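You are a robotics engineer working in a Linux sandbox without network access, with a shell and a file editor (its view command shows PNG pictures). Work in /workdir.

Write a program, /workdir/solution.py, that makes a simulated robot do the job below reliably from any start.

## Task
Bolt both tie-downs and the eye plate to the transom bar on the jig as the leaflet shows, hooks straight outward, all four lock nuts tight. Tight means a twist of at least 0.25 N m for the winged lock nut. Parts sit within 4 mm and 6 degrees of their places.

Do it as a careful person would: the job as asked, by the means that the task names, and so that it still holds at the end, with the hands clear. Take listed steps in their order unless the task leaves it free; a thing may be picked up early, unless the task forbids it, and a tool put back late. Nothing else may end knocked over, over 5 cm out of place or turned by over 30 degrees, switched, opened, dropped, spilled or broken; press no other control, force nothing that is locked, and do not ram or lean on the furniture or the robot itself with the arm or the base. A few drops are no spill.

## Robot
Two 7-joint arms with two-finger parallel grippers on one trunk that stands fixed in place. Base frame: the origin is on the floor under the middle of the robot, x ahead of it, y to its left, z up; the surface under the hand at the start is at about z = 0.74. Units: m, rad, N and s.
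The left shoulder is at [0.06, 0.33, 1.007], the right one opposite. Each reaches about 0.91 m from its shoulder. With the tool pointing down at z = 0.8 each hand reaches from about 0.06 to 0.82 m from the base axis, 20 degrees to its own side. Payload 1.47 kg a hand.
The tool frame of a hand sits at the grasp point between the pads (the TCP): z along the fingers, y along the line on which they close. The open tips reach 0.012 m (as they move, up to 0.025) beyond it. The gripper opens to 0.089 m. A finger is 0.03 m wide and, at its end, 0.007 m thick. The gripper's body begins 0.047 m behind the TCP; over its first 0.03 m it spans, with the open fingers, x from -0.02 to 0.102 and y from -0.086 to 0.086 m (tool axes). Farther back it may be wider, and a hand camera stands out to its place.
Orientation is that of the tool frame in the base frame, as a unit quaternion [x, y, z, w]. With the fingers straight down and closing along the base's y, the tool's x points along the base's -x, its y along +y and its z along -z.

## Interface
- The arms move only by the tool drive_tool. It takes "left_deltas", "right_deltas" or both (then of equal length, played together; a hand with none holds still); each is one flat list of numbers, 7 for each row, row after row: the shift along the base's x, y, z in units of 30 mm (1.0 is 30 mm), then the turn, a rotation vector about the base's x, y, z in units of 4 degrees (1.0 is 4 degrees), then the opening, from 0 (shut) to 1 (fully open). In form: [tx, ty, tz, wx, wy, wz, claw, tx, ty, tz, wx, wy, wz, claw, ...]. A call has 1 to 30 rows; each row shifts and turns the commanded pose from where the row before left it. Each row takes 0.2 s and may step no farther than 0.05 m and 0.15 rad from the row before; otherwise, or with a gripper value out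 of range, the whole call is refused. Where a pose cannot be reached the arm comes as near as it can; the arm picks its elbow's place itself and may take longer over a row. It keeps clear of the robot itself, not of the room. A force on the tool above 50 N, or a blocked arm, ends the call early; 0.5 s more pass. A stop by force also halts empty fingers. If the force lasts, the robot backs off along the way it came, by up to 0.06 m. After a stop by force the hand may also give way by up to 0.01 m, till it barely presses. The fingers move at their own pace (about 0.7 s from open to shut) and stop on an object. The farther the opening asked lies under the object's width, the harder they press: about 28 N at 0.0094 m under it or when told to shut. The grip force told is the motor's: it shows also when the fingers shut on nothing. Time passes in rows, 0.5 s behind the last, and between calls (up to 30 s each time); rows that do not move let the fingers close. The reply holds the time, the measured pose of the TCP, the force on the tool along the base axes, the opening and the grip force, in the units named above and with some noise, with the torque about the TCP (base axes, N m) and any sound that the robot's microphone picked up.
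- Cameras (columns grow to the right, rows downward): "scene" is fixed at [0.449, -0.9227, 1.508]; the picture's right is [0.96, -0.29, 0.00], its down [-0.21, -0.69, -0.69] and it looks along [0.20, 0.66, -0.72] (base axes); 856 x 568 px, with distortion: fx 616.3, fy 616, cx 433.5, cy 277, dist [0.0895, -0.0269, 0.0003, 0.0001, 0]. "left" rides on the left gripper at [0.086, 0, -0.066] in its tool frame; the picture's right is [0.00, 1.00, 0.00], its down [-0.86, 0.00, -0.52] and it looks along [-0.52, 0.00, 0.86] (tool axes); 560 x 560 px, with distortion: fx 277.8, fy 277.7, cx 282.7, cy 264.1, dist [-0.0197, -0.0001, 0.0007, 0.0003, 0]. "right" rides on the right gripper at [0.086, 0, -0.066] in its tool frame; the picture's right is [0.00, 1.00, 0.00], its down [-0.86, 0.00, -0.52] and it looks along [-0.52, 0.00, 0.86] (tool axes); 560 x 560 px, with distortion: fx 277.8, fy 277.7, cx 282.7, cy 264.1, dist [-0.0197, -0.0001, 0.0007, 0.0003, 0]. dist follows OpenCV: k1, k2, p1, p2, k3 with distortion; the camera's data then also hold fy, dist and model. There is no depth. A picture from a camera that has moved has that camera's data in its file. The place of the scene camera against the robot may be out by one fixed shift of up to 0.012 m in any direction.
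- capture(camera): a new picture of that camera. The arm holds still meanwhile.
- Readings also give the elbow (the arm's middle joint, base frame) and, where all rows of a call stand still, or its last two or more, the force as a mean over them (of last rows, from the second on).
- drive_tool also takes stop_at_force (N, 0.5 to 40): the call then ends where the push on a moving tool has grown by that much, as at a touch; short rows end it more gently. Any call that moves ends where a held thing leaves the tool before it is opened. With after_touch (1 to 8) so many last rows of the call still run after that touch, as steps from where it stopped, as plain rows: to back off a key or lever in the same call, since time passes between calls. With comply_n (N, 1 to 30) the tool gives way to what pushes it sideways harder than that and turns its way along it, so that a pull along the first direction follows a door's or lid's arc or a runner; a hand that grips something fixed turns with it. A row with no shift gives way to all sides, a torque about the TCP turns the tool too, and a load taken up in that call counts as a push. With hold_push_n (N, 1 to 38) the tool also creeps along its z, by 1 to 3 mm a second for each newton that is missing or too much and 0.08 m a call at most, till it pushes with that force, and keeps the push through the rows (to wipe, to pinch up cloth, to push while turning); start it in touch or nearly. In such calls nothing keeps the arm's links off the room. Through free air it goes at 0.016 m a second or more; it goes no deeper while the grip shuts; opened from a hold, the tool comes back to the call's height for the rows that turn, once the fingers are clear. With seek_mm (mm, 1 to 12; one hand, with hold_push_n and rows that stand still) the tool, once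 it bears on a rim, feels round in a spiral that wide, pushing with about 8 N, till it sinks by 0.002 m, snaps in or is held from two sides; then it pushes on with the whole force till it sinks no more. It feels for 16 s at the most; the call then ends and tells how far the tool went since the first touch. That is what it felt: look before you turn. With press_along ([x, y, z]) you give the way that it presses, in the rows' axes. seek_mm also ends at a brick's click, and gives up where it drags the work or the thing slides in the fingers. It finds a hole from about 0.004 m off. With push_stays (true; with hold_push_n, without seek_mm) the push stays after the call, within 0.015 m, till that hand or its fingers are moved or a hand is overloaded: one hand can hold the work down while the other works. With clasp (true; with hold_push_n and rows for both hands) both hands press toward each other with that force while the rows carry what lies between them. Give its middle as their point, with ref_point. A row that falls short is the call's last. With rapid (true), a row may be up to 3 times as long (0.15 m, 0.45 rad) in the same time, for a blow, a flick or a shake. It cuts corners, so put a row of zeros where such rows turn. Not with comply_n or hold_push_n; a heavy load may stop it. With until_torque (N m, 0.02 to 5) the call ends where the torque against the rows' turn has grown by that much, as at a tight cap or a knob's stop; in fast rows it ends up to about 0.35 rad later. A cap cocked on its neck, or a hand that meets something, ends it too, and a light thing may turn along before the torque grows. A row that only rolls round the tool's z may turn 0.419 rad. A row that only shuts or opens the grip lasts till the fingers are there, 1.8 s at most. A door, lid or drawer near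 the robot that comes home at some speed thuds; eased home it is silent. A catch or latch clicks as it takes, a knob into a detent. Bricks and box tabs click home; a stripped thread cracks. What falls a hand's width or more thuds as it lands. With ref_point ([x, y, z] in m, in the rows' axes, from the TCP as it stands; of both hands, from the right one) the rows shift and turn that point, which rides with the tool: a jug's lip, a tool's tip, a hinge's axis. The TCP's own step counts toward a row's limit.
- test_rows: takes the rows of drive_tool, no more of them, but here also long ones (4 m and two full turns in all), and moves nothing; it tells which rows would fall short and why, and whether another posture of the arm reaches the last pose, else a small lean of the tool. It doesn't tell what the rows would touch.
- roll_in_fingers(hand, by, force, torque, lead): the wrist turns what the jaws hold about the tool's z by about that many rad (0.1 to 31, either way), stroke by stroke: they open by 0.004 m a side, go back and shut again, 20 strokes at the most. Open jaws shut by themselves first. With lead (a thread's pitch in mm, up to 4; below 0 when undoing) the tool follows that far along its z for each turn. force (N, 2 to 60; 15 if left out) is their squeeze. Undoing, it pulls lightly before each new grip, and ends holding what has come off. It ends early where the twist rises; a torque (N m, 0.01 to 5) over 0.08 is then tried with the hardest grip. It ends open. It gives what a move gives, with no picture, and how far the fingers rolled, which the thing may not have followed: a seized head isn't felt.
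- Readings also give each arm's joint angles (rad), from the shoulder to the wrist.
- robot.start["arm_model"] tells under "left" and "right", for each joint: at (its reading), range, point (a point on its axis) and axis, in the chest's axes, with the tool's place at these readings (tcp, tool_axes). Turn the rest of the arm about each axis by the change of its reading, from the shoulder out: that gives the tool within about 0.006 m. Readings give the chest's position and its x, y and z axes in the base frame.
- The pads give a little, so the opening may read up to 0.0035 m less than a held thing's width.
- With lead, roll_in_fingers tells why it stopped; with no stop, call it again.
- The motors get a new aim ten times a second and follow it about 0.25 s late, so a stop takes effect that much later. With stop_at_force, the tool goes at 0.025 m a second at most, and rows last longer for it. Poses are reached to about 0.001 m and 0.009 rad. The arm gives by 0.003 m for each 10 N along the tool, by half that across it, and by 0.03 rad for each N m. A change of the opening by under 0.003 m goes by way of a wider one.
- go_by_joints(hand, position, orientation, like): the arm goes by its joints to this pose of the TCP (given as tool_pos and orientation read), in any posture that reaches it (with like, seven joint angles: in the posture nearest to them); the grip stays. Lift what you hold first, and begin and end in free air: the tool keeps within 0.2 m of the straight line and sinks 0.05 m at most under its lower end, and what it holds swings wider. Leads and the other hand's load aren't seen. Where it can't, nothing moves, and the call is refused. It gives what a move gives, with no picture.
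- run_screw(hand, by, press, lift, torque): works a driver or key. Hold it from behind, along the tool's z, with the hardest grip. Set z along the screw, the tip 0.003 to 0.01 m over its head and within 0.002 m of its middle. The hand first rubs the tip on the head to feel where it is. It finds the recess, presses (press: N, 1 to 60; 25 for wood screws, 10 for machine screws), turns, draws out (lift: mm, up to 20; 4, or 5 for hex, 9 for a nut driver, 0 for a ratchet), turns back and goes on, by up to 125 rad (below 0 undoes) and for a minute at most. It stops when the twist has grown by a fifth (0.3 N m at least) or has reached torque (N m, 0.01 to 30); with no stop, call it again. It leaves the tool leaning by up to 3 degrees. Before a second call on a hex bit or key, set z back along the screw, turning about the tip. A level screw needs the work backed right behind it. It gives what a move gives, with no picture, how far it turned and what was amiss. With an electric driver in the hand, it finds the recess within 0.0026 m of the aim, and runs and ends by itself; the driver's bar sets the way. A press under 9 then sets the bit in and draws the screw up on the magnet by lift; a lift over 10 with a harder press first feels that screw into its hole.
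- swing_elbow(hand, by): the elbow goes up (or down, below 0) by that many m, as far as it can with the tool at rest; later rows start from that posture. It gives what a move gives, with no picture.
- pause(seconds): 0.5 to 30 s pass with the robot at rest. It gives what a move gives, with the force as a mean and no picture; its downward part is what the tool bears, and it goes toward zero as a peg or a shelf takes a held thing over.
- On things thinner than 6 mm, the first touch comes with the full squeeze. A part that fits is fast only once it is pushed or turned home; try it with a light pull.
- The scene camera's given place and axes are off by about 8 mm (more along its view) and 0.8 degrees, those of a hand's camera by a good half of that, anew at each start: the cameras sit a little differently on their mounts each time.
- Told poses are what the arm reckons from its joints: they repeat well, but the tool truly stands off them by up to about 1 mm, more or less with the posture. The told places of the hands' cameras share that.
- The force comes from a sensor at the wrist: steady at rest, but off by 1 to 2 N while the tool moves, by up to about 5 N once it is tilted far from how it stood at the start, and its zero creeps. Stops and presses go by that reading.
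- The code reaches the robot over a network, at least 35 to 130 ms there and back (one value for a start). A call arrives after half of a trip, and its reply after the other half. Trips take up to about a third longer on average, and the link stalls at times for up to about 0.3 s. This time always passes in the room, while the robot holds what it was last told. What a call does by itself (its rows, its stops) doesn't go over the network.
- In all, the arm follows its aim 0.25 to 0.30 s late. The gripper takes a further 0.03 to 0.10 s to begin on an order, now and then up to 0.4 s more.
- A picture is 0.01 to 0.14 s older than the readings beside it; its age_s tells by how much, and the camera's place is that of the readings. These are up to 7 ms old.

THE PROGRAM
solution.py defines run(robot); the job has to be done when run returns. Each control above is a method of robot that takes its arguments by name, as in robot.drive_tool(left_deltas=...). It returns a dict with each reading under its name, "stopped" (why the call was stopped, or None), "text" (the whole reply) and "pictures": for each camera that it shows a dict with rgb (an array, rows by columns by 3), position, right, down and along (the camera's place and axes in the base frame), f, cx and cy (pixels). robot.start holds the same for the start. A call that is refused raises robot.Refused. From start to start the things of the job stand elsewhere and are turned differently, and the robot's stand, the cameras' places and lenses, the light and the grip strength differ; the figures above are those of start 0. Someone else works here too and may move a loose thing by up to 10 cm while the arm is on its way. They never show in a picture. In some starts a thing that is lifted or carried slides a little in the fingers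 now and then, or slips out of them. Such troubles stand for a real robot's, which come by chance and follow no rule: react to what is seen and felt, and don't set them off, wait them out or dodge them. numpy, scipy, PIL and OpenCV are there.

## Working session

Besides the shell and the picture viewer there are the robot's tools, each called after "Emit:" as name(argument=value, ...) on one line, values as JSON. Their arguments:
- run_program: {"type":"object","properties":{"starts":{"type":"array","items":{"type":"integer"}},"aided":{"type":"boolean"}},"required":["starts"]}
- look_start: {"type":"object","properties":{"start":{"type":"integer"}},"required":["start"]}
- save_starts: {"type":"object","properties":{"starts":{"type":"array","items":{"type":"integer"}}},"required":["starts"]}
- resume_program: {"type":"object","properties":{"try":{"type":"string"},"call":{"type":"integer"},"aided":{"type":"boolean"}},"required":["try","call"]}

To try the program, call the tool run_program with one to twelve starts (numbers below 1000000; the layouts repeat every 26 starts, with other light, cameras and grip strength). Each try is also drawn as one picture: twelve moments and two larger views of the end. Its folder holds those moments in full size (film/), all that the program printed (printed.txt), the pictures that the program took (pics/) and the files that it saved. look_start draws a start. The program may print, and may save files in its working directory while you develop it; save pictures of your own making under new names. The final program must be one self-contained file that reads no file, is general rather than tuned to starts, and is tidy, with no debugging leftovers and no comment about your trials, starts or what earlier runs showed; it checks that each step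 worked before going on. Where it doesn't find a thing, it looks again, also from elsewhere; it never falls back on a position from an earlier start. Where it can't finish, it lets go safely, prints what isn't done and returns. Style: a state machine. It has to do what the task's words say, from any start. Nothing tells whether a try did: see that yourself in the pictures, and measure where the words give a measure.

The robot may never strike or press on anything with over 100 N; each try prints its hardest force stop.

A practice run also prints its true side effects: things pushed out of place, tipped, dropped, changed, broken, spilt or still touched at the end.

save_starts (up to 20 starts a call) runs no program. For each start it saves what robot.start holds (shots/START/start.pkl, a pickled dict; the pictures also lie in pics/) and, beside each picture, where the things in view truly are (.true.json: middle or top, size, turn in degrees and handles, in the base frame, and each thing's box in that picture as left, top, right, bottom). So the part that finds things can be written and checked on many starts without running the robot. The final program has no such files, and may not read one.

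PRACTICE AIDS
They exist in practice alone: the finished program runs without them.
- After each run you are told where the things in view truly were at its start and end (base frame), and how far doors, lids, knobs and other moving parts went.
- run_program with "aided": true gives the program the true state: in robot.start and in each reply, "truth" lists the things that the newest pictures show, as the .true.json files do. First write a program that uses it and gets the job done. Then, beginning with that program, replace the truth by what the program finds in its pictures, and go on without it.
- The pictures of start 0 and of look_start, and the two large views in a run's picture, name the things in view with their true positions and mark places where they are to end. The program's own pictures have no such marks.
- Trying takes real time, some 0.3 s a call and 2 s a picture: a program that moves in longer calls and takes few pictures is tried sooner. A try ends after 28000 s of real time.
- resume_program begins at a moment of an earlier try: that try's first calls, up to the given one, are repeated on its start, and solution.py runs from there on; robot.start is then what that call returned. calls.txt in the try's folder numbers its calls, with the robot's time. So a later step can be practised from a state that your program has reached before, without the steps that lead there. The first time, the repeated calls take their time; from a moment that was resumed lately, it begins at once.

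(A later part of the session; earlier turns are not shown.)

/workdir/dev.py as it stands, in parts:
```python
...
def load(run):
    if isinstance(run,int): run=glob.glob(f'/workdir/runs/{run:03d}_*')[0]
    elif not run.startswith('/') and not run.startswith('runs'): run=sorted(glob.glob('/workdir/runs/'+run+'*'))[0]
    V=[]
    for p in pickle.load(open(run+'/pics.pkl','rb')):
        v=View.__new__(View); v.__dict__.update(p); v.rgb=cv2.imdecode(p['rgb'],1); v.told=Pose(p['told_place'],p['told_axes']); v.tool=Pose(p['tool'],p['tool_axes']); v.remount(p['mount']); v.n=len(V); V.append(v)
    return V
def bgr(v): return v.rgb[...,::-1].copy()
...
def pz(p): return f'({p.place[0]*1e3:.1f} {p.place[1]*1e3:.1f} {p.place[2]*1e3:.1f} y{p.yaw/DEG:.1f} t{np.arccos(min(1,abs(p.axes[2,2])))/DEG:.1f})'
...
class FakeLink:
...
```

```bash
cd /workdir && for s in 73 58; do echo == $s; grep -n -B9 -A6 -m1 "TROUBLE" runs/022_start$s/log.txt | cut -c1-260; done; echo == 54; tail -12 runs/022_start54/log.txt | cut -c1-200; echo == 56;  grep -n -A75 -m1 -- "----- bar" runs/022_start56/log.txt | cut -c1-200
```

```text
== 73
98-[155 257s] above False [ 0.06  0.34 58.3 ] TRUE[-0.4  0.  -0.1] y0.9 t1
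99-[156 263s] touch [0.66 0.24 3.  ] 5.41 [-0.5  0.2  0. ]
100-[160 268s] check wide washer [-0.51  0.86  0.  ] 0.00 0.94 TRUE[-0.3  0.3  0.2] y3.9 t0
101-[160 268s] ----- wide washer 2 left (0.9 -1.0 23.9 y-50.0 t20.0) 0.32 (734.3 33.8 759.8 y50.1 t0.0)
102-[163 273s]   pinpoint [-0.02  0.38  0.  ] [-0.05 -0.04  0.  ] 40 92
103-[163 273s] hover (599.2 323.3 759.0 y78.7 t0.0) (599.1 323.6 759.0 y78.7 t0.0) 0.82 TRUE[ 0.9 -0.6  0. ] y0.3 t0
104-[166 278s] down [ 0.81  0.47 -0.39]
105-[167 279s] grip 30.40 32.00 [-0.2  0.1  0.3] 15.8
106-[168 281s]   stopped: stopped in row 6 (left hand): the held thing left the tool; the commanded pose is now the measured one
107:[168 281s] TROUBLE the part has slipped out of the fingers
108-[171 284s] recover False TRUE[  2.6  -1.2 -24. ] y6.7 t0
109-[175 289s]   candidate wide washer (590.9 274.5 740.0 y0.0 t0.0) 0.61
110-[175 289s]   candidate wide washer (602.2 325.7 740.0 y0.0 t0.0) 0.60
111-[186 305s]   candidate wide washer (588.8 280.0 740.0 y0.0 t0.0) 0.49
== 58
75-[116 188s] above False [ 0.33 -0.24  7.42] TRUE[-0.2 -0.1  0.5] y0.3 t0
76-[117 190s] touch [-0.3  -0.03  3.92] 0.00 [-0.1  0.5  0. ]
77-[121 194s] check bolt [-0.13 -0.21  0.  ] 0.00 0.94 TRUE[-1.   0.5 -0.1] y3.0 t0
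78-[121 194s] ----- wide washer 3 left (0.9 -1.0 23.9 y-50.0 t20.0) 0.43 (686.0 54.7 759.8 y50.0 t0.0)
79-[125 202s]   pinpoint [-0.16  0.68  0.  ] [-0.05 -0.01  0.  ] 40 88
80-[125 202s] hover (570.5 364.9 759.0 y98.9 t0.0) (570.3 365.6 759.0 y98.9 t0.0) 0.95 TRUE[-1.3 -1.6  0. ] y0.1 t0
81-[128 207s] down [-0.26 -0.57  0.31]
82-[129 208s] grip 30.90 32.00 [0.3 0.8 0.5] 13.6
83-[130 210s]   stopped: stopped in row 6 (left hand): the held thing left the tool; the commanded pose is now the measured one
84:[130 210s] TROUBLE the part has slipped out of the fingers
85-[133 212s] recover False TRUE[ -1.4  -1.8 -24.5] y0.2 t0
86-[137 217s]   candidate wide washer (589.1 262.1 740.0 y0.0 t0.0) 0.59
87-[148 233s]   candidate wide washer (567.5 375.0 740.0 y0.0 t0.0) 0.71
88-[148 233s]   candidate wide washer (568.8 365.0 740.0 y0.0 t0.0) 0.54
== 54
[462 803s]   stage 0.00 [-0.3  -0.23 -0.1 ] [-0.09  0.04 -0.4 ]
[463 803s] above False [-0.3  -0.23 15.9 ] TRUE[0.7 1.6 0.3] y0.5 t2
[464 807s] touch [-0.2   0.32  5.3 ] 5.41 [-0.1  0.2  0.2]
[468 810s] check gold washer [0.04 0.8  0.  ] 0.00 0.55 TRUE[0.4 1.4 0.2] y2.1 t0
[470 812s] check gold washer [1.21 0.52 0.  ] 0.00 0.36 TRUE[0.4 1.4 0.2] y2.1 t0
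[472 814s] check gold washer [-0.27  0.    0.  ] 0.00 0.62 TRUE[0.4 1.4 0.2] y2.1 t0
[472 814s] ----- gold washer 1 right (0.2 -1.2 24.2 y-80.0 t20.0) 2.78 (684.9 -114.6 802.8 y99.9 t0.0)
[475 819s]   pinpoint [ 0.57 -0.39  0.  ] [0.04 0.07 0.  ] 40 98
[475 819s] hover (596.4 -189.7 759.0 y98.5 t0.0) (597.0 -190.1 759.0 y98.5 t0.0) 0.42 TRUE[-0.   2.1  0. ] y0.5 t0
[479 823s]   candidate gold washer (598.9 -192.2 740.0 y0.0 t0.0) 0.69
[479 823s]   candidate gold washer (598.9 -314.7 740.0 y0.0 t0.0) 0.46
[491 843s]   candidate gold washer (537.5 -591.2 740.0 y0.0 t0.0) 0.55
== 56
167:[235 378s] ----- bar 0 left (2.4 4.0 40.6 y174.6 t24.8) 5.88 (685.7 34.8 761.8 y90.0 t0.0)
168-[238 385s] hover (794.2 106.2 740.0 y86.1 t0.0) (794.8 107.3 740.0 y86.1 t0.0) 0.88 TRUE[-0.8 -1.3  0. ] y-0.1 t0
169-[241 390s] down [ 0.55  0.14 -0.13]
170-[242 391s] grip 55.10 54.58 [-0.6 -1.2  0.4] 27.9
171-[244 392s] lifted 50.90 TRUE[ 1.2 -1.5 -8.3] y-0.5 t12
172-[246 396s]   pinpoint [0.15 0.29 0.  ] [0.63 1.17 0.  ] 64 197
173-[246 396s] seat [0.78 1.46 0.  ] 1.00
174-[249 400s] above True [ 0.2   0.65 63.73] TRUE[-1.6 -1.9 -9.5] y-1.1 t3
175-[249 400s] MISS bar 63.74
176-[252 404s]   stage 5.00 [-0.5   0.45  0.09] [ 0.21 -0.07  0.08]
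177-[253 405s]   stage 2.50 [ 0.65 -0.62 -0.28] [-0.35  0.01  0.06]
178-[254 406s]   stage 0.00 [-0.3   0.85  0.39] [ 0.21 -0.07  0.08]
179-[255 407s]   stage -0.20 [ 0.9  -0.17 -0.19] [-0.12  0.08 -0.03]
180-[256 408s]   stage -0.40 [-0.8  -0.57 -0.39] [-0.12  0.08 -0.03]
181-[257 409s]   stage -0.60 [-0.55  0.42  0.29] [ 0.3   0.   -0.02]
182-[258 409s] above False [-0.55 -1.78 65.43] TRUE[-0.9 -1.4 -9.2] y-1.0 t3
183-[259 411s] touch [-0.37 -1.27 59.11] 0.00 [-1.  -0.6 -4.4]
184-[259 411s] MISS bar 59.14
185-[262 414s]   stage 5.00 [ 0.07 -0.42  0.11] [-0.2  -0.32  0.04]
186-[263 415s]   stage 2.50 [0.22 0.05 0.3 ] [ 0.05  0.17 -0.46]
187-[265 416s] above True [ 0.4   1.32 68.35] TRUE[-0.9 -0.7 -9.2] y0.0 t4
188-[265 416s] MISS bar 68.34
189-[268 420s]   stage 5.00 [ 0.54 -0.41 -0.39] [-0.19  0.17  0.03]
190-[269 421s]   stage 2.50 [-0.55  0.22  0.39] [ 0.3   0.   -0.02]
191-[270 422s]   stage 0.00 [ 0.61  0.12 -0.79] [-0.28 -0.24  0.02]
192-[271 423s]   stage -0.20 [-0.21  0.67  0.98] [ 0.38  0.08 -0.03]
193-[272 424s]   stage -0.40 [-0.02 -0.82  0.21] [-0.2  -0.35 -0.12]
194-[273 425s]   stage -0.60 [ 0.04 -0.21 -0.7 ] [-0.03  0.31 -0.15]
195-[274 425s] above False [ 1.94 -1.31 69.04] TRUE[-0.5  0.  -8.8] y0.1 t5
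196-[275 427s] touch [ 1.58 -0.45 58.23] 0.00 [-0.7  0.  -4.5]
197-[275 427s] MISS bar 58.24
198-[278 430s]   stage 5.00 [ 0.7  -0.26  0.51] [-0.11 -0.04  0.23]
199-[279 431s]   stage 2.50 [-0.46 -0.75  1.33] [-0.7   0.04  0.22]
200-[280 433s]   stage 0.00 [ 0.67  0.51 -0.51] [ 0.29 -0.17 -0.07]
201-[281 434s]   stage -0.20 [ 0.02  0.65 -0.8 ] [ 0.05 -0.09 -0.08]
202-[282 435s]   stage -0.40 [-0.68  0.25 -0.31] [ 0.21 -0.09 -0.08]
203-[283 436s]   stage -0.60 [-0.32 -0.56  0.  ] [ 0.03  0.56 -0.12]
204-[284 436s] above False [-2.22  0.54 69.74] TRUE[-1.4 -0.8 -9.5] y0.1 t2
205-[285 438s] touch [-1.52  1.55 61.63] 0.00 [-0.3  0.  -5.2]
206-[285 438s] MISS bar 61.64
207-[288 441s]   stage 5.00 [-0.79 -1.15 -0.1 ] [ 0.05 -0.07  0.08]
208-[289 442s]   stage 2.50 [-0.14  0.68  0.1 ] [-0.04 -0.   -0.02]
209-[290 443s]   stage 0.00 [ 0.76 -0.32  0.1 ] [-0.04 -0.   -0.02]
210-[291 444s]   stage -0.20 [-0.09 -0.05  0.6 ] [ 0.05 -0.07  0.08]
211-[292 444s] above False [-2.   -1.15 70.74] TRUE[-0.4 -1.1 -9.5] y-0.1 t3
212-[293 446s] touch [-1.95 -0.62 59.44] 0.00 [-0.4 -0.8 -6.6]
213-[293 446s] MISS bar 59.44
214-[296 449s]   stage 5.00 [-0.4  -0.95  2.  ] [ 0.05 -0.07  0.08]
215-[297 450s]   stage 2.50 [-0.09 -0.15 -0.7 ] [ 0.05 -0.09 -0.08]
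216-[298 452s]   stage 0.00 [-0.14 -0.01 -0.3 ] [-0.03 -0.01 -0.1 ]
217-[299 452s] above False [ 1.76  1.09 70.04] TRUE[-0.2 -0.4 -8.8] y0.1 t4
218-[300 453s] touch [ 2.02  1.82 66.55] 0.00 [ 0.1  0.  -4.4]
219-[300 453s] MISS bar 66.54
220-[301 454s] TROUBLE the bar does not go on
221-[303 456s] recover True TRUE[-0.3 -2.2 31. ] y-0.0 t2
222-[305 464s] set down (802.6 181.3 750.1 y134.9 t0.5) [-1.3 -1.2 -3.1]
223-[310 473s] resync [ 0.55 -0.5   1.26] [ 0.06  0.69 -0.22]
224-[319 485s]   candidate bar (804.6 181.3 740.0 y134.5 t0.0) 0.78
225-[319 485s] found bar (802.6 181.3 740.0 y134.9 t0.0) (803.7 181.0 740.0 y134.8 t0.0)
226-[319 485s]   candidate rack of gold washers (550.5 -53.7 740.0 y96.4 t0.0) 0.87
227-[319 485s] found rack of gold washers (550.5 -53.7 740.0 y96.6 t0.0) (550.7 -53.6 740.0 y96.6 t0.0)
228-[319 485s]   candidate tie-down (792.4 -390.5 740.0 y13.5 t0.0) 0.96
229-[319 485s] found tie-down (792.4 -390.5 740.0 y11.6 t0.0) (792.5 -390.4 740.0 y11.8 t0.0)
230-[319 485s]   candidate tie-down (830.0 540.2 740.0 y-139.5 t0.0) 0.88
231-[319 485s] found tie-down (830.0 540.2 740.0 y-138.6 t0.0) (829.5 540.2 740.0 y-139.0 t0.0)
232-[319 485s]   candidate eye plate (576.6 -372.7 740.0 y24.5 t0.0) 0.91
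233-[319 485s] found eye plate (576.6 -372.7 740.0 y24.3 t0.0) (576.8 -372.4 740.0 y24.3 t0.0)
234-[319 485s]   candidate wing nut (602.6 1.3 740.0 y118.1 t0.0) 0.71
235-[319 485s] found wing nut (603.8 1.3 740.0 y119.9 t0.0) (603.8 0.8 740.0 y121.0 t0.0)
236-[319 485s]   candidate wing nut (619.9 -163.4 740.0 y22.5 t0.0) 0.76
237-[319 485s] found wing nut (619.9 -163.4 740.0 y21.8 t0.0) (619.9 -163.4 740.0 y21.8 t0.0)
238-[319 485s]   candidate wing nut (620.5 -163.6 740.0 y22.5 t0.0) 0.74
239-[319 485s]   candidate wing nut (510.5 -209.8 740.0 y33.8 t0.0) 0.71
240-[319 485s] found wing nut (511.8 -209.8 740.0 y32.7 t0.0) (510.9 -209.8 740.0 y32.8 t0.0)
241-[319 485s]   candidate wing nut (620.0 -163.4 740.0 y22.5 t0.0) 0.76
242-[319 485s]   candidate wing nut (740.0 -219.6 740.0 y67.5 t0.0) 0.62
```

```bash
cd /workdir && ls runs/022_start59 runs/022_start59/film && for s in 59 65 53 57; do echo == $s; n=$(grep -m1 "met something on their way" runs/022_start$s/log.txt | sed 's/\[\([0-9]*\).*/\1/'); grep -E "^ *($((n-3))|$((n-2))|$((n-1))|$n)\b" runs/022_start$s/calls.txt | cut -c1-330; done
```

```text
runs/022_start59:
calls.txt
film
film.png
log.txt
pics
pics.pkl
printed.txt
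solution.py
states.pkl

runs/022_start59/film:
00_0s.png
01_37s.png
02_97s.png
03_140s.png
04_196s.png
05_313s.png
06_437s.png
07_669s.png
08_785s.png
09_920s.png
10_1141s.png
11_1299s.png
== 59
675 1169.8 s drive_tool
676 1174.6 s drive_tool
677 1174.6 s capture
678 1176.1 s drive_tool
== 65
722 1287.6 s drive_tool
723 1289.0 s drive_tool
724 1289.1 s capture
725 1290.4 s drive_tool
== 53
706 1255.6 s capture
707 1258.1 s drive_tool
708 1259.1 s drive_tool
709 1260.1 s drive_tool
== 57
626 1086.2 s capture
627 1088.7 s drive_tool
628 1089.7 s drive_tool
629 1090.6 s drive_tool
```

View /workdir/runs/022_start53/film.png

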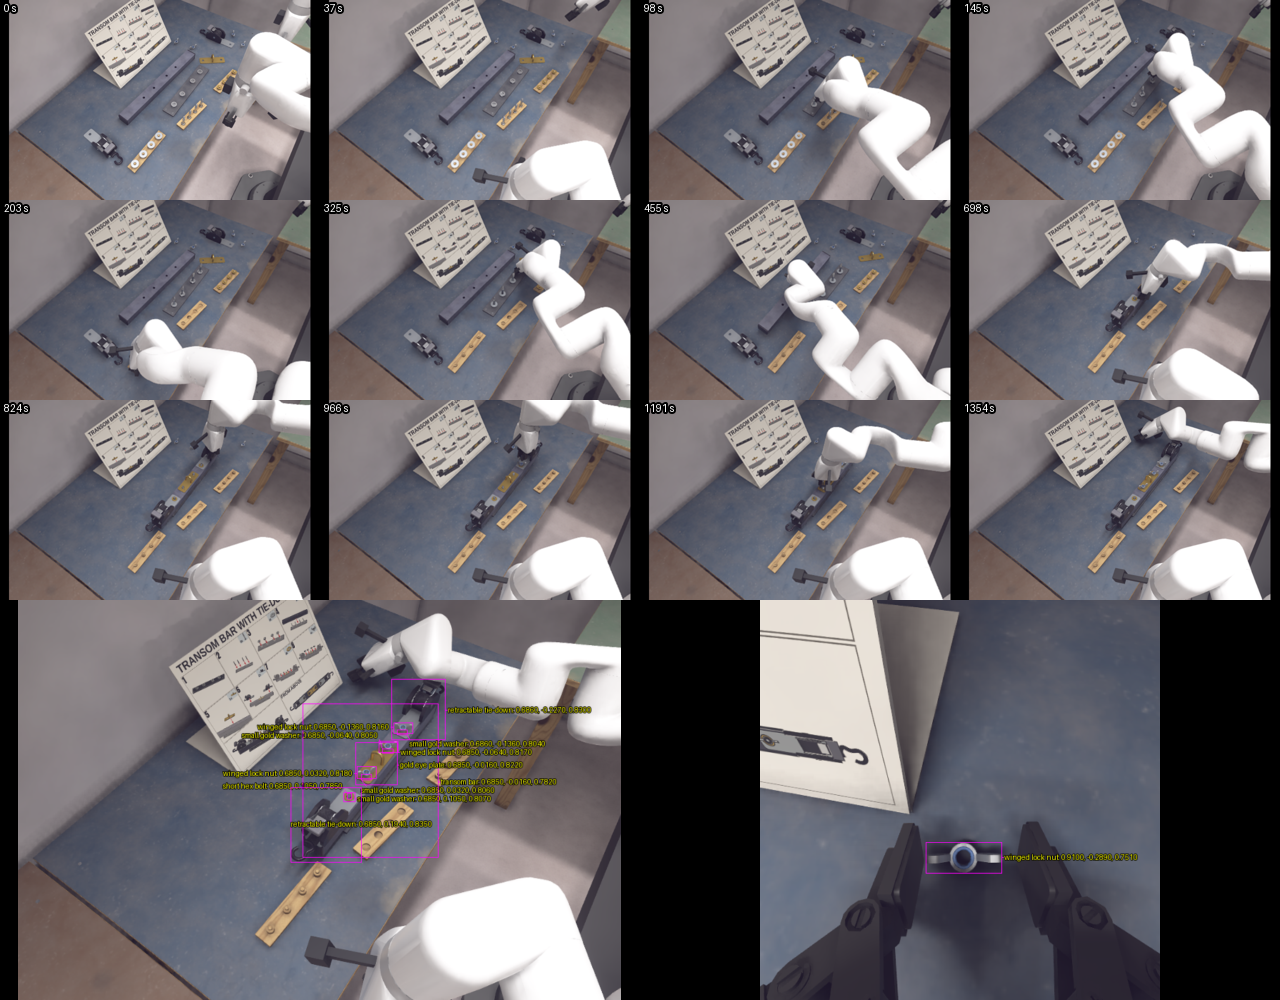

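```bash
cd /workdir && export OMP_NUM_THREADS=1 && cat mont.py && cat > t.py <<'E'
from dev import *
ims=[]
for s in (59,65,57):
    f=sorted(glob.glob(f'runs/022_start{s}/film/*.png'))[-1]
    ims.append(cv2.resize(cv2.imread(f),(640,425)))
    V=load(f'022_start{s}')
    v=[v for v in V if v.tag=='wing nut approach'][-1]
    ims.append(cv2.resize(bgr(v),(425,425)))
    print(s,v.side,np.round(v.q,2),pz(v.tool))
cv2.imwrite('view/a.png',np.vstack([np.hstack(ims[i:i+2]) for i in (0,2,4)]))
L=FakeLink()
for j in L.now['arm_model']['right'].items(): print(j)
E
python3 t.py
```

```text
import sys, cv2, numpy as np
def mont(files, out, cols=3, scale=1.0, labels=None):
    ims=[cv2.imread(f) if isinstance(f,str) else f for f in files]
    ims=[cv2.resize(i,None,fx=scale,fy=scale,interpolation=cv2.INTER_AREA if scale<1 else cv2.INTER_CUBIC) for i in ims]
    h=max(i.shape[0] for i in ims); w=max(i.shape[1] for i in ims)
    rows=(len(ims)+cols-1)//cols
    M=np.zeros((rows*h,cols*w,3),np.uint8)
    for k,i in enumerate(ims):
        if labels: cv2.putText(i,str(labels[k]),(5,20),0,0.6,(0,255,255),2)
        M[k//cols*h:k//cols*h+i.shape[0],k%cols*w:k%cols*w+i.shape[1]]=i
    cv2.imwrite(out,M)
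if __name__=='__main__':
    out=sys.argv[1]; cols=int(sys.argv[2]); sc=float(sys.argv[3]); f=sys.argv[4:]
    mont(f,out,cols,sc,[x.split('/')[-1][:-4] for x in f])
59 right [-2.53 -0.54  2.48  2.09  1.63  0.91 -2.24] (616.8 -225.5 804.1 y58.6 t45.2)
65 right [-2.17 -1.26  1.77  1.66  1.14  1.23  0.77] (653.3 -348.1 804.6 y-78.0 t10.0)
57 right [-3.06 -1.42  1.56  1.21  1.77  1.54 -1.35] (681.7 -690.9 863.2 y13.1 t20.3)
('at', [2.01778, -0.69412, -1.55038, 1.69855, -0.69726, 1.48528, -2.59565])
('range', [[-3.05433, 3.05433], [-2.02458, 2.05949], [-3.05433, 3.05433], [-0.05236, 3.15905], [-3.05433, 3.05433], [-1.65806, 3.10669], [-3.05433, 3.05433]])
('point', [[0.06, -0.33, 0.0], [0.06, -0.33, 0.0], [0.141, -0.499, 0.2252], [0.188, -0.4756, 0.2259], [0.51, -0.3387, 0.256], [0.51, -0.3387, 0.256], [0.575, -0.2994, 0.1591]])
('axis', [[0.0, 0.0, 1.0], [-0.9018, -0.4322, 0.0], [0.2765, -0.5768, 0.7687], [-0.3506, 0.6842, 0.6395], [0.8523, 0.5161, -0.0849], [-0.518, 0.8554, -0.0003], [0.0006, 0.0, -1.0]])
('slides', [False, False, False, False, False, False, False])
('tcp', [0.5751, -0.2994, 0.0093])
('tool_axes', [[-1.0, 0.0014, -0.0006], [0.0014, 1.0, 0.0], [0.0006, 0.0, -1.0]])
```

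View /workdir/view/a.png

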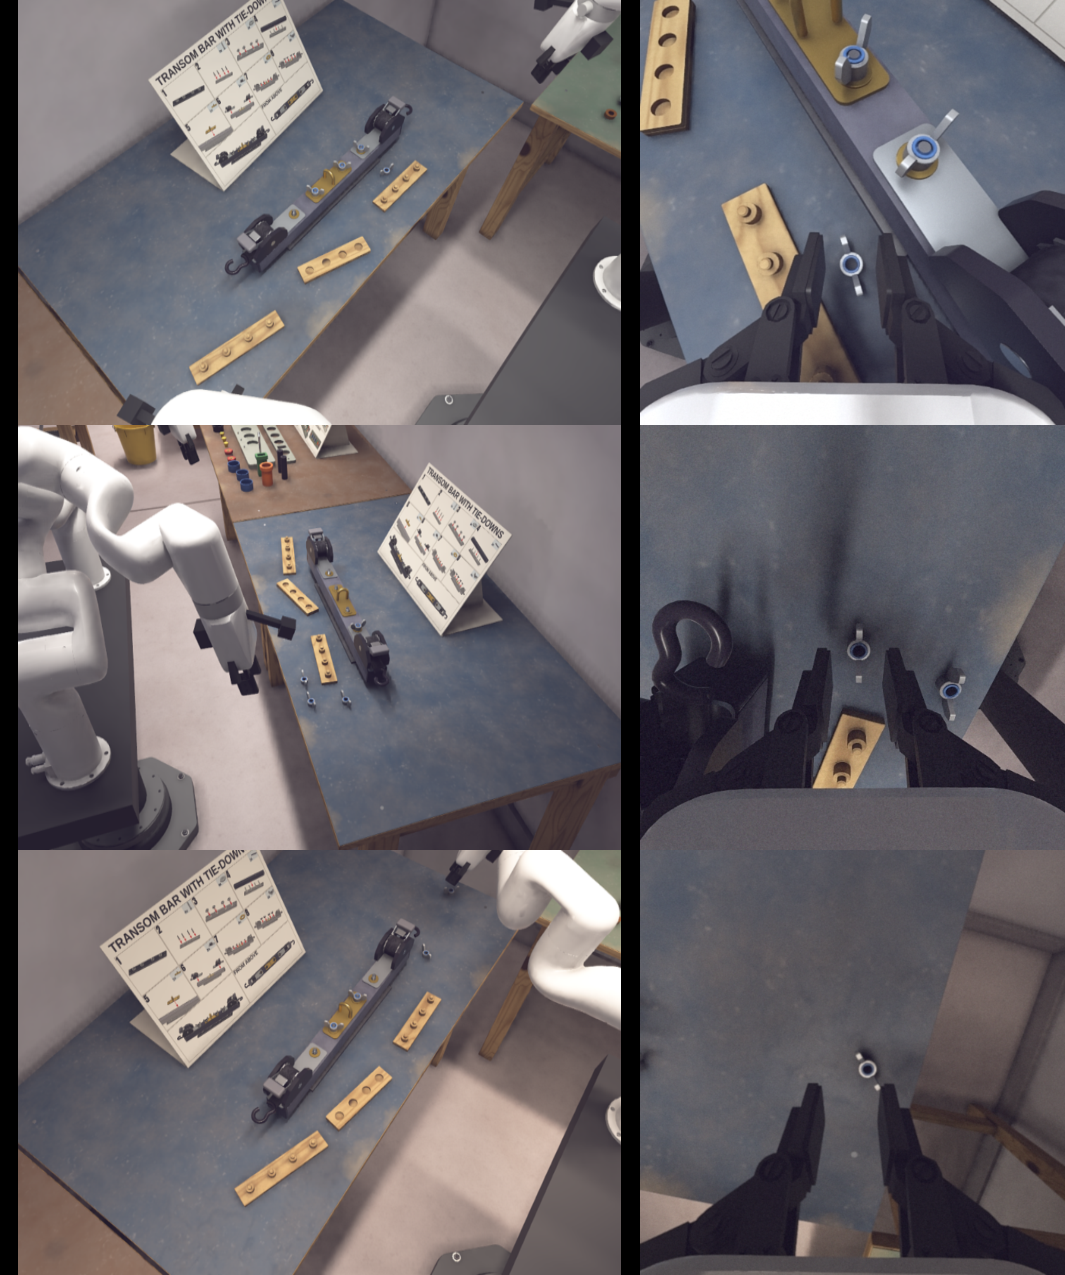

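```bash
cd /workdir && export OMP_NUM_THREADS=1 && cat > t.py <<'E'
import pickle,numpy as np
np.set_printoptions(precision=2,suppress=True,linewidth=170)
for s in (57,59,44):
    P=pickle.load(open(f'runs/022_start{s}/pics.pkl','rb'))
    print('==',s)
    for side in ('left','right'):
        last=None
        for p in P:
            if p['side']==side and (last is None or abs(p['q'][:3]-last).max()>0.7):
                print(side[0],p['call'],p['tag'][:22].ljust(22),p['q'],p['tool']); last=p['q'][:3]
E
python3 t.py; cat kin0.py | head -60
```

```text
== 57
l 4 survey                 [-0.18 -0.22 -0.01  2.24  0.17  0.59 -0.31] [0.57 0.42 1.05]
l 10 survey                 [-0.19  0.55  0.28  1.54 -0.16  1.07  1.52] [0.67 0.31 0.89]
l 207 bar review             [-0.29 -0.22  0.08  2.24  0.22  0.59 -0.35] [0.57 0.42 1.05]
l 307 tie-down approach      [-0.15  0.69  0.16  1.48  0.06  0.89 -1.07] [0.71 0.32 0.84]
l 345 tie-down review        [-0.12 -0.22 -0.07  2.25  0.16  0.58 -0.31] [0.57 0.42 1.05]
l 397 gold washer approach   [ 0.56  0.96  0.37  1.2  -0.15  0.73 -0.54] [ 0.55 -0.22  0.82]
r 17 survey                 [-0.27 -0.07 -0.2   2.07  0.35  0.68 -0.69] [ 0.57 -0.55  1.05]
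r 21 survey                 [-0.07  0.    0.61  1.98 -0.42  0.73  0.8 ] [ 0.57 -0.07  1.05]
r 27 survey                 [-0.22  0.74  0.48  1.28 -0.35  1.2   0.27] [ 0.7  -0.27  0.89]
r 164 wide washer approach   [ 0.59  1.02  0.27  1.07 -0.25  0.74 -0.03] [0.62 0.2  0.82]
r 212 bar review             [ 0.18 -0.09 -0.63  2.08  0.28  0.66 -0.64] [ 0.57 -0.55  1.05]
r 216 bar review             [ 0.31 -0.    0.24  1.99 -0.42  0.73  0.8 ] [ 0.57 -0.07  1.05]
r 219 bar approach           [ 0.15  0.81 -0.14  1.58 -0.79 -0.03  0.91] [ 0.81 -0.25  0.84]
r 228 bar approach           [-0.31  1.17  0.89  1.05 -0.55  1.02 -1.23] [ 0.77 -0.16  0.82]
r 230 bar locate             [-0.39  0.46  0.59  1.88 -0.52  0.36  0.29] [ 0.71 -0.22  0.92]
r 242 bar review             [-0.6  -0.31  0.6   2.27  0.28  0.6  -0.16] [ 0.57 -0.31  1.05]
r 244 bar review             [-1.   -0.15  1.49  2.   -0.17  0.69  0.64] [ 0.57 -0.07  1.05]
r 247 bar approach           [-2.69 -1.08  2.52  1.01  0.96  1.11 -1.7 ] [ 0.78 -0.16  0.82]
r 267 bar check              [-1.88 -0.62  2.11  2.04  1.24  0.44 -0.87] [ 0.65 -0.17  0.87]
r 270 eye plate approach     [-2.7  -1.43  1.8   0.92  0.85  1.24  1.15] [ 0.77 -0.48  0.83]
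r 279 eye plate align        [-1.74 -0.77  1.98  2.02  1.14  0.47 -0.43] [ 0.65 -0.16  0.87]
r 299 tie-down review        [-1.5  -0.12  0.99  2.05  0.53  0.73 -0.81] [ 0.57 -0.55  1.05]
r 303 tie-down review        [-1.2  -0.83  1.39  1.94  0.84  0.91 -0.03] [ 0.57 -0.07  1.05]
r 350 tie-down review        [-1.3  -0.09  0.8   2.06  0.48  0.72 -0.78] [ 0.57 -0.55  1.05]
r 357 tie-down approach      [-2.87 -0.81  2.28  1.63  1.06  0.83 -1.1 ] [ 0.68 -0.56  0.84]
r 419 gold washer approach   [-1.91 -0.69  1.85  2.3   1.36  0.69 -1.19] [ 0.56 -0.35  0.82]
r 489 wing nut approach      [-2.78 -0.96  1.98  1.75  0.98  1.13 -0.96] [ 0.55 -0.62  0.8 ]
== 59
l 4 survey                 [-0.2  -0.22  0.    2.25  0.18  0.59 -0.32] [0.57 0.42 1.05]
l 10 survey                 [-0.2   0.55  0.29  1.55 -0.17  1.07  1.52] [0.67 0.31 0.89]
l 210 bar review             [-0.48 -0.23  0.27  2.24  0.28  0.6  -0.39] [0.57 0.42 1.05]
l 269 tie-down approach      [-0.29  0.78  0.35  1.35 -0.28  1.06 -1.28] [0.71 0.36 0.84]
l 290 tie-down review        [-0.38 -0.22  0.17  2.24  0.25  0.61 -0.38] [0.57 0.42 1.05]
r 17 survey                 [-0.25 -0.07 -0.22  2.07  0.37  0.68 -0.71] [ 0.57 -0.55  1.05]
r 21 survey                 [-0.06 -0.01  0.6   2.   -0.4   0.71  0.79] [ 0.57 -0.07  1.05]
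r 25 survey                 [-0.38  0.7   0.76  1.47 -0.51  1.18 -0.93] [ 0.67 -0.23  0.89]
r 164 wide washer approach   [ 0.52  1.    0.5   1.26 -0.78  0.52  0.5 ] [0.57 0.25 0.82]
r 215 bar review             [ 0.12 -0.07 -0.58  2.07  0.31  0.67 -0.67] [ 0.57 -0.55  1.05]
r 219 bar review             [ 0.28  0.    0.27  1.98 -0.41  0.72  0.8 ] [ 0.57 -0.07  1.05]
r 223 bar approach           [-0.1   1.16  0.65  1.02 -0.07  0.69 -1.33] [ 0.8  -0.07  0.82]
r 295 tie-down review        [ 0.01 -0.08 -0.47  2.07  0.31  0.68 -0.67] [ 0.57 -0.55  1.05]
r 299 tie-down review        [ 0.19 -0.01  0.36  1.99 -0.41  0.73  0.79] [ 0.57 -0.07  1.05]
r 309 tie-down pick          [-0.3   1.01  0.12  1.11  0.05  0.72 -0.44] [ 0.8  -0.48  0.8 ]
r 346 gold washer align      [ 0.46  0.66  0.11  1.55 -0.14  0.59  0.12] [0.65 0.04 0.86]
r 578 wing nut review        [ 0.33 -0.1  -0.78  2.08  0.26  0.66 -0.63] [ 0.57 -0.55  1.05]
r 582 wing nut review        [ 0.42 -0.    0.12  1.99 -0.42  0.72  0.8 ] [ 0.57 -0.07  1.05]
r 598 wing nut approach      [-0.66  0.53  0.72  2.   -0.74  0.78  1.57] [ 0.6  -0.35  0.8 ]
r 672 wing nut review        [-0.79 -0.35  0.78  2.27  0.41  0.61 -0.26] [ 0.57 -0.31  1.05]
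r 674 wing nut review        [-1.09 -0.4   1.49  2.    0.24  0.69  0.35] [ 0.57 -0.07  1.05]
r 677 wing nut approach      [-2.43 -0.59  2.37  2.09  1.66  0.96 -2.23] [ 0.62 -0.23  0.8 ]
== 44
l 4 survey                 [-0.22 -0.22  0.01  2.24  0.18  0.59 -0.33] [0.57 0.42 1.05]
l 10 survey                 [-0.18  0.55  0.26  1.54 -0.15  1.07  1.51] [0.67 0.31 0.89]
l 193 wide washer approach   [ 0.46  0.61 -0.54  1.99 -1.19 -0.29  1.31] [0.68 0.25 0.82]
l 201 wide washer align      [ 0.56  0.85  0.24  1.36 -1.02  0.45  1.14] [ 0.64 -0.17  0.86]
l 217 wing nut review        [-0.25 -0.22  0.04  2.24  0.2   0.6  -0.34] [0.57 0.42 1.05]
l 243 bar approach           [ 0.36  1.02  0.08  1.14 -0.99  0.39  1.2 ] [0.81 0.02 0.84]
l 254 bar approach           [-0.42  1.23  0.95  1.03 -0.48  1.   -1.11] [0.78 0.21 0.82]
l 256 bar locate             [-0.3   0.47  0.58  1.85 -0.65  0.4   0.51] [0.7  0.18 0.92]
l 260 bar locate             [-1.04 -0.3   0.78  2.21  0.55  0.67 -0.59] [0.57 0.42 1.05]
l 285 bar approach           [-0.    1.02  0.58  1.26 -1.52  0.57  1.37] [0.8  0.07 0.83]
l 339 tie-down review        [-2.02  0.63  2.    2.2  -0.77  0.77  0.35] [0.57 0.42 1.05]
l 403 tie-down approach      [-0.56  1.42  1.27  0.86 -1.21  0.86 -1.09] [0.87 0.37 0.86]
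l 539 wing nut approach      [ 0.25  1.23  1.15  1.14 -1.07  1.35 -0.69] [ 0.52 -0.16  0.8 ]
r 17 survey                 [-0.25 -0.07 -0.21  2.07  0.35  0.68 -0.69] [ 0.57 -0.55  1.05]
r 21 survey                 [-0.05  0.    0.6   1.98 -0.42  0.73  0.8 ] [ 0.57 -0.07  1.05]
r 27 survey                 [-0.23  0.74  0.48  1.29 -0.35  1.2   0.27] [ 0.7  -0.27  0.89]
r 222 wing nut review        [-0.72 -0.07  0.25  2.07  0.4   0.68 -0.72] [ 0.57 -0.55  1.05]
r 226 wing nut review        [-1.04 -0.17  1.53  2.   -0.15  0.68  0.61] [ 0.57 -0.07  1.05]
r 229 wing nut approach      [-2.68 -0.99  2.42  1.22  0.65  1.15 -0.36] [ 0.73 -0.31  0.8 ]
r 265 bar locate             [-2.08  0.52  1.78  2.06 -0.48  0.72 -0.12] [ 0.57 -0.55  1.05]
r 269 bar locate             [-1.94 -0.    2.48  1.98 -0.41  0.73  0.79] [ 0.57 -0.07  1.05]
r 318 eye plate approach     [-0.35  1.    0.89  1.32 -0.89  1.04  0.65] [ 0.73 -0.19  0.82]
r 345 tie-down review        [-1.92  0.93  1.84  2.   -0.98  0.98  0.18] [ 0.57 -0.55  1.05]
r 349 tie-down review        [-1.17 -0.    1.71  1.98 -0.41  0.73  0.78] [ 0.57 -0.07  1.05]
r 352 tie-down approach      [-2.77 -0.83  2.48  1.61  0.78  0.41 -0.3 ] [ 0.76 -0.47  0.84]
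r 395 tie-down review        [-1.53 -0.13  1.02  2.05  0.55  0.74 -0.82] [ 0.57 -0.55  1.05]
r 399 tie-down review        [-1.21 -0.86  1.38  1.94  0.87  0.93 -0.05] [ 0.57 -0.07  1.05]
r 469 gold washer approach   [-2.09 -0.49  2.3   2.17  0.93  0.42 -0.75] [ 0.6  -0.23  0.82]
class Kin:
    def __init__(s,start,h):
        m=start['arm_model'][h]; s.h=h
        s.at=np.array(m['at']); s.lim=np.array(m['range']); s.pt=np.array(m['point'])+start['chest position']
        s.ax=np.array(m['axis']); s.ax/=np.linalg.norm(s.ax,axis=1)[:,None]
        s.tcp=np.array(m['tcp'])+start['chest position']; s.R0=Rot.from_matrix(np.array(m['tool_axes']).T).as_matrix()
        s.sh=s.pt[0]
    def fk(s,q,jac=False):
        R=np.eye(3); t=np.zeros(3); P=[];A=[]
        for i in range(7):
            P.append(R@s.pt[i]+t); A.append(R@s.ax[i])
            Ri=cv2.Rodrigues(s.ax[i]*(q[i]-s.at[i]))[0]
            t=t+R@(s.pt[i]-Ri@s.pt[i]); R=R@Ri
        p=R@s.tcp+t
        if not jac: return p,R@s.R0
        P=np.array(P);A=np.array(A)
        return p,R@s.R0,np.vstack([np.cross(A,p-P).T,A.T]),P
    def ik(s,p,R,q0=None):
        if q0 is None:
            sg=1 if s.h=='right' else -1
            az=np.arctan2(*(np.array(p)-s.sh)[[1,0]])
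            q0=np.array([sg*az,-0.6,0,1.4,0,1.2,0])
            _,R1=s.fk(q0); x=R1.T@R[:,0]; q0[6]=sg*np.arctan2(x[1],x[0])
        q=np.array(q0,float)
        for it in range(100):
            pp,RR,J,_=s.fk(q,True)
            e=np.r_[p-pp,0.3*cv2.Rodrigues(R@RR.T)[0].ravel()]; J=J*np.array([1,1,1,.3,.3,.3])[:,None]
            if np.linalg.norm(e)<1e-5: break
            W=np.array([1,1,.1,1,1,1,1])
            dq=W*(J.T@np.linalg.solve((J*W)@J.T+1e-4*np.eye(6),e))
            q=np.clip(q+dq*min(1,0.3/np.abs(dq).max()),s.lim[:,0]+.02,s.lim[:,1]-.02)
        return q,np.linalg.norm(e)
```

```bash
cd /workdir && cat > st.py <<'E'
import sys,glob,re
pre,kind=sys.argv[1],sys.argv[2]; keys=sys.argv[3].split(',')
for d in sorted(glob.glob(f'runs/{pre}*')):
    on=False; out=None
    for l in open(d+'/log.txt'):
        l=l.rstrip(); b=l.split('] ',1)[1] if '] ' in l else l
        if b.startswith('-----'):
            if out: print(out)
            on=b.startswith('----- '+kind); out=(d.split('start')[1]+' '+l.split()[0]+' '+re.sub(r'\(.*?y(\S+) t(\S+)\)',r'y\1 t\2',b[7+len(kind):],count=1).split('(')[0]) if on else None
        elif on and any(b.startswith(k) for k in keys):
            if b.startswith('hover'): b='hover '+b.split(') ')[-1]
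            out+=' | '+re.sub(r' +',' ',b).replace('[ ','[').replace('TRUE','T')
    if out: print(out)
E
python3 st.py 022 bar grip,lifted,above,touch,MISS,hooked,dragged | cut -c1-330
```

```text
44 [239 None left y-90.0 t45.0 3.02  | hooked [0.63 0.12 -5.66] [2.3 -1.3 0.6] | dragged (779.2 203.9 740.0 y104.9 t0.0) [1.3 -0.8 0.9]
44 [251 0 left y180.0 t28.0 1.87 
44 [281 None left y-90.0 t45.0 2.81  | hooked [0.65 0.17 -5.46] [2.6 -0.9 4.2] | dragged (776.5 199.2 740.0 y104.4 t0.0) [1.6 -4.2 5. ]
44 [292 0 left y180.0 t28.0 1.78  | grip 50.00 50.00 [-1.3 0.3 -0.2] 21.4 | lifted 50.00 T[-0.5 0.1 0.2] y0.2 t0 | above False [0.25 0.27 56.99] T[-0.8 0.5 0.2] y-0.2 t0 | touch [0.55 -0.21 0.1 ] 0.00 [0. -0.4 -1.3]
53 [231 None left y-90.0 t45.0 3.36  | hooked [0.94 0.05 -5.76] [1.2 0.2 2. ] | dragged (788.9 128.0 740.0 y104.5 t0.0) [3.4 -2.1 6.2]
53 [241 0 left y176.8 t28.6 3.19 
53 [260 0 left y174.6 t24.8 5.33  | grip 55.30 54.58 [0.3 0.2 1.2] 27.7 | lifted 51.10 T[0.2 -0.7 -8.3] y-0.8 t10 | above False [-0.32 0.04 56.26] T[-1.1 -0.8 -8.1] y-1.2 t4 | touch [0.18 0.35 8.94] 0.00 [3.3 -1.1 -3.3] | touch [0.09 0.35 8.95] 0.00 [1.3 -0.2 -3. ]
54 [221 None right y-90.0 t45.0 3.35  | hooked [0.22 0.11 -5.86] [1.2 0.2 2.3] | dragged (794.4 49.5 740.0 y119.7 t0.0) [-0.3 -2.5 6.1]
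54 [230 0 left y180.0 t35.0 2.22 
54 [250 None right y-90.0 t45.0 4.04  | hooked [0.43 0.62 -5.36] [0. -0.3 2.9] | dragged (795.8 31.7 740.0 y119.7 t0.0) [0. -1.1 5.9]
54 [259 0 left y180.0 t35.0 2.82 
54 [278 0 left y169.7 t37.7 8.65  | grip 55.40 53.68 [0.6 0. 1.1] 20.0 | lifted 51.10 T[0.4 1.3 -7.9] y-0.7 t10 | above False [-0.34 -0.09 57.46] T[-1.1 -0.3 -9.3] y-0.9 t3 | touch [-0.12 -0.16 8.57] 0.00 [0.1 0.8 -1.2] | touch [-0.06 -0.21 8.57] 0.00 [0.3 0.6 -1.1]
55 [237 None right y-90.0 t45.0 6.05  | hooked [0.6 0.08 -5.86] [0. -0.1 2.6] | dragged (830.8 -240.0 740.0 y59.9 t0.0) [4. 1.1 7.3]
55 [246 0 right y4.2 t35.4 3.51 
55 [265 0 right y7.6 t36.5 6.47  | grip 54.00 53.18 [-1.2 -0.6 1. ] 28.0 | lifted 50.40 T[1.4 0.3 -4.4] y0.4 t10 | above False [0.08 0.4 57.37] T[0.1 1. -4.2] y0.9 t1 | touch [0.47 0.48 4.76] 0.00 [-0.1 0. -2.3] | touch [0.34 0.43 4.76] 0.00 [0.7 0.7 -1.7]
56 [235 0 left y174.6 t24.8 5.88  | grip 55.10 54.58 [-0.6 -1.2 0.4] 27.9 | lifted 50.90 T[1.2 -1.5 -8.3] y-0.5 t12 | above True [0.2 0.65 63.73] T[-1.6 -1.9 -9.5] y-1.1 t3 | MISS bar 63.74 | above False [-0.55 -1.78 65.43] T[-0.9 -1.4 -9.2] y-1.0 t3 | touch [-0.37 -1.27 59.11] 0.00 [-1. -0.6 -4.4] | MISS bar 59.14 | above True 
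56 [319 0 left y180.0 t20.0 1.47  | grip 50.20 50.00 [-1.8 -0.8 1. ] 27.8 | lifted 50.20 T[-0.2 -1.4 0.3] y0.2 t0 | above False [0.01 -0.41 56.91] T[-0.4 -1. 0.3] y-0.1 t0 | touch [-0.24 0.65 52.41] 0.00 [0.1 -0.5 -6.1] | MISS bar 52.40 | above False [0.12 -2.32 57. ] T[-0.7 -1.9 0.2] y-0.1 t3 | touch [0.07 -1.37 47.8 ] 0.00 [-0
57 [216 None right y-90.0 t45.0 3.81  | hooked [0.04 -0.24 -5.86] [-1.1 -0.7 2.5] | dragged (769.7 -160.3 740.0 y89.4 t0.0) [4.2 -0.7 6.1]
57 [225 0 right y2.2 t20.8 3.47 
57 [244 0 right y2.2 t20.8 3.41  | grip 52.40 52.43 [1.3 0.3 0.2] 27.7 | lifted 50.40 T[-0.1 -1. 0.8] y0.1 t4 | above False [0.05 -0.36 57.1 ] T[0.6 -0.7 0.1] y0.7 t1 | touch [0.33 0.24 -0.31] 0.00 [0.1 1.9 -0.5]
59 [219 0 right y7.6 t36.5 5.56  | grip 54.00 53.18 [0.9 2. 1.7] 27.7 | lifted 50.80 T[0.7 0.4 -3.8] y0.4 t8 | above False [0.27 -0.05 57.71] T[-0.4 0.6 -4.5] y0.2 t3 | touch [0.97 0.15 4.91] 0.00 [-0.1 0.1 -2.2] | touch [0.27 0.25 4.81] 0.00 [0.6 0.5 -2. ]
65 [219 None right y-90.0 t45.0 9.06  | hooked [0.1 -0.05 -4.56] [-1.8 0. 3.6] | dragged (837.0 -105.8 740.0 y75.3 t0.0) [1.2 2.9 5.7]
65 [228 0 right y10.3 t37.7 8.00 
65 [247 None right y-90.0 t45.0 8.94  | hooked [0.15 -0.26 -4.96] [-2.2 0.2 3.7] | dragged (837.7 -107.8 740.0 y75.1 t0.0) [3.7 1.7 6.2]
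65 [256 0 right y10.3 t37.7 7.98 
65 [275 None right y-90.0 t45.0 8.85  | hooked [0.18 -0.46 -4.96] [-0.9 0.1 3. ] | dragged (838.0 -107.4 740.0 y74.9 t0.0) [1.4 1.8 6.5]
65 [284 0 right y10.3 t37.7 8.02 
65 [304 None right y-90.0 t45.0 7.85  | hooked [-0.03 0.64 -4.56] [-0.9 0. 3.2] | dragged (845.8 -127.0 740.0 y59.6 t0.0) [0.6 0.6 6.4]
65 [313 0 right y7.6 t36.5 5.65 
65 [332 None right y-90.0 t45.0 7.83  | hooked [0.21 0.63 -4.56] [-1. 0.3 4.4] | dragged (843.8 -127.5 740.0 y59.7 t0.0) [1.4 0.1 5.3]
65 [341 0 right y7.6 t36.5 5.36 
65 [361 None right y-90.0 t45.0 7.81  | hooked [-0.08 0.33 -5.16] [-0.6 0.2 2.9] | dragged (842.9 -128.0 740.0 y59.9 t0.0) [1.5 0. 4.8]
65 [370 0 right y7.6 t36.5 5.26 
65 [389 None right y-90.0 t45.0 7.80  | hooked [0.17 0.41 -4.86] [-1.2 0.3 4. ] | dragged (844.2 -129.4 740.0 y59.7 t0.0) [2.5 0. 3.8]
65 [398 0 right y7.6 t36.5 5.35 
65 [418 None right y-90.0 t45.0 7.78  | hooked [-0.34 0.31 -5.86] [-0.8 0. 2.8] | dragged (844.7 -126.7 740.0 y60.0 t0.0) [0.4 0.4 7.4]
65 [427 0 right y7.6 t36.5 5.56 
65 [446 0 right y5.8 t29.9 10.06  | grip 54.50 53.48 [0. 0.4 0.7] 27.9 | lifted 51.30 T[-0.2 -0.9 -4.4] y1.1 t8 | above False [0.24 0.18 57.14] T[0.5 -1.8 -4.9] y0.9 t2 | touch [0.68 -0.06 5.24] 0.00 [-0.7 -0.7 -2.9] | touch [0.58 -0.06 5.24] 0.00 [-0.2 -0.4 -2. ]
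67 [233 None right y-90.0 t45.0 7.44  | hooked [0.58 0.05 -5.06] [-1.4 -0.4 5. ] | dragged (836.7 -199.0 740.0 y74.8 t0.0) [-0.2 -0.8 8.6]
67 [242 0 right y10.3 t37.7 6.30 
67 [261 None right y-90.0 t45.0 5.94  | hooked [-1.22 0.21 -5.26] [0.2 -0.5 1.4] | dragged (828.7 -234.9 740.0 y59.7 t0.0) [1.9 1.9 6.7]
67 [270 0 right y4.2 t35.4 3.54 
67 [291 0 right y7.8 t31.5 6.38  | grip 54.70 54.09 [-0.7 -0.6 1.5] 28.1 | lifted 50.80 T[1.2 -0. -8.6] y0.7 t11 | above False [0.08 0.3 56.98] T[-1. 0.4 -8.8] y0.9 t3 | touch [0.22 -0.07 9.67] 0.00 [0.1 0.1 -3.6] | touch [0.22 -0.07 9.67] 0.00 [-0.5 -0.2 -1.7]
76 [236 None right y-90.0 t45.0 4.83  | hooked [0.34 -0. -5.76] [-1.7 0.2 3.5] | dragged (783.8 -385.7 740.0 y60.0 t0.0) [1.9 3.1 1.9]
76 [247 0 right y0.0 t28.0 1.94  | grip 50.00 50.00 [1.5 -0.2 2.1] 28.1 | lifted 50.00 T[-0.2 -0.1 -0.6] y0.1 t0 | above False [-0.4 -0.49 55.99] T[0.1 -0.6 0.2] y-0.0 t0 | touch [-0.15 -0.75 -0. ] 0.00 [-0.3 -0.2 -4.3]
```

```bash
cd /workdir && cat > t.py <<'E'
import glob,re,numpy as np
for d in sorted(glob.glob('runs/022*')):
    kind=None
    for l in open(d+'/log.txt'):
        if '-----' in l: kind=l.split('----- ')[1][:9]
        m=re.search(r'(lifted|above).*TRUE\[(.*?)\] y(\S+) t(\d+)',l)
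        if m and not (kind.startswith('bar') ):
            e=np.array(m[2].split(),float)
            if abs(e[2])>3 or np.hypot(*e[:2])>3.2 or int(m[4])>4: print(d[-2:],kind,l.strip()[:120])
E
python3 t.py; grep -c MISS runs/022*/log.txt
```

```text
44 tie-down  [409 719s] lifted 62.00 TRUE[  4.4   2.5 -17.7] y-3.6 t8
44 wing nut  [545 916s] lifted 17.60 TRUE[  92.7 -250.3  -24.4] y20.2 t0
53 tie-down  [390 658s] above False [-0.49 -0.06 17.24] TRUE[ 0.1  0.2 -3.6] y-0.1 t0
55 tie-down  [355 626s] lifted 56.20 TRUE[-0.   0.8  2.7] y0.4 t7
56 wide wash [160 249s] above False [ 0.73  0.56 58.5 ] TRUE[-4.1 -0.8  0.7] y16.0 t0
65 bolt 1 ri [60 110s] lifted 8.70 TRUE[ -1.2   0.4 -12.1] y-5.1 t1
65 bolt 1 ri [65 118s] above True [ 0.29 -0.1  13.04] TRUE[ -0.7   0.6 -12.1] y-5.0 t0
65 wide wash [203 326s] above False [-0.04 -0.26 58.96] TRUE[ 1.6  0.2 -0.8] y0.1 t5
73 bolt 1 ri [104 180s] lifted 8.90 TRUE[  0.4  -0.3 -13.1] y3.3 t0
73 bolt 1 ri [109 187s] above True [-0.11  0.22 17.31] TRUE[  0.2  -0.3 -12.4] y3.6 t0
76 tie-down  [316 541s] lifted 57.00 TRUE[ 0.2 -0.8 -2.2] y0.0 t6
runs/022_start44/log.txt:0
runs/022_start53/log.txt:0
runs/022_start54/log.txt:0
runs/022_start55/log.txt:0
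runs/022_start56/log.txt:8
runs/022_start57/log.txt:0
runs/022_start58/log.txt:0
runs/022_start59/log.txt:0
runs/022_start65/log.txt:0
runs/022_start67/log.txt:0
runs/022_start73/log.txt:0
runs/022_start76/log.txt:0
```

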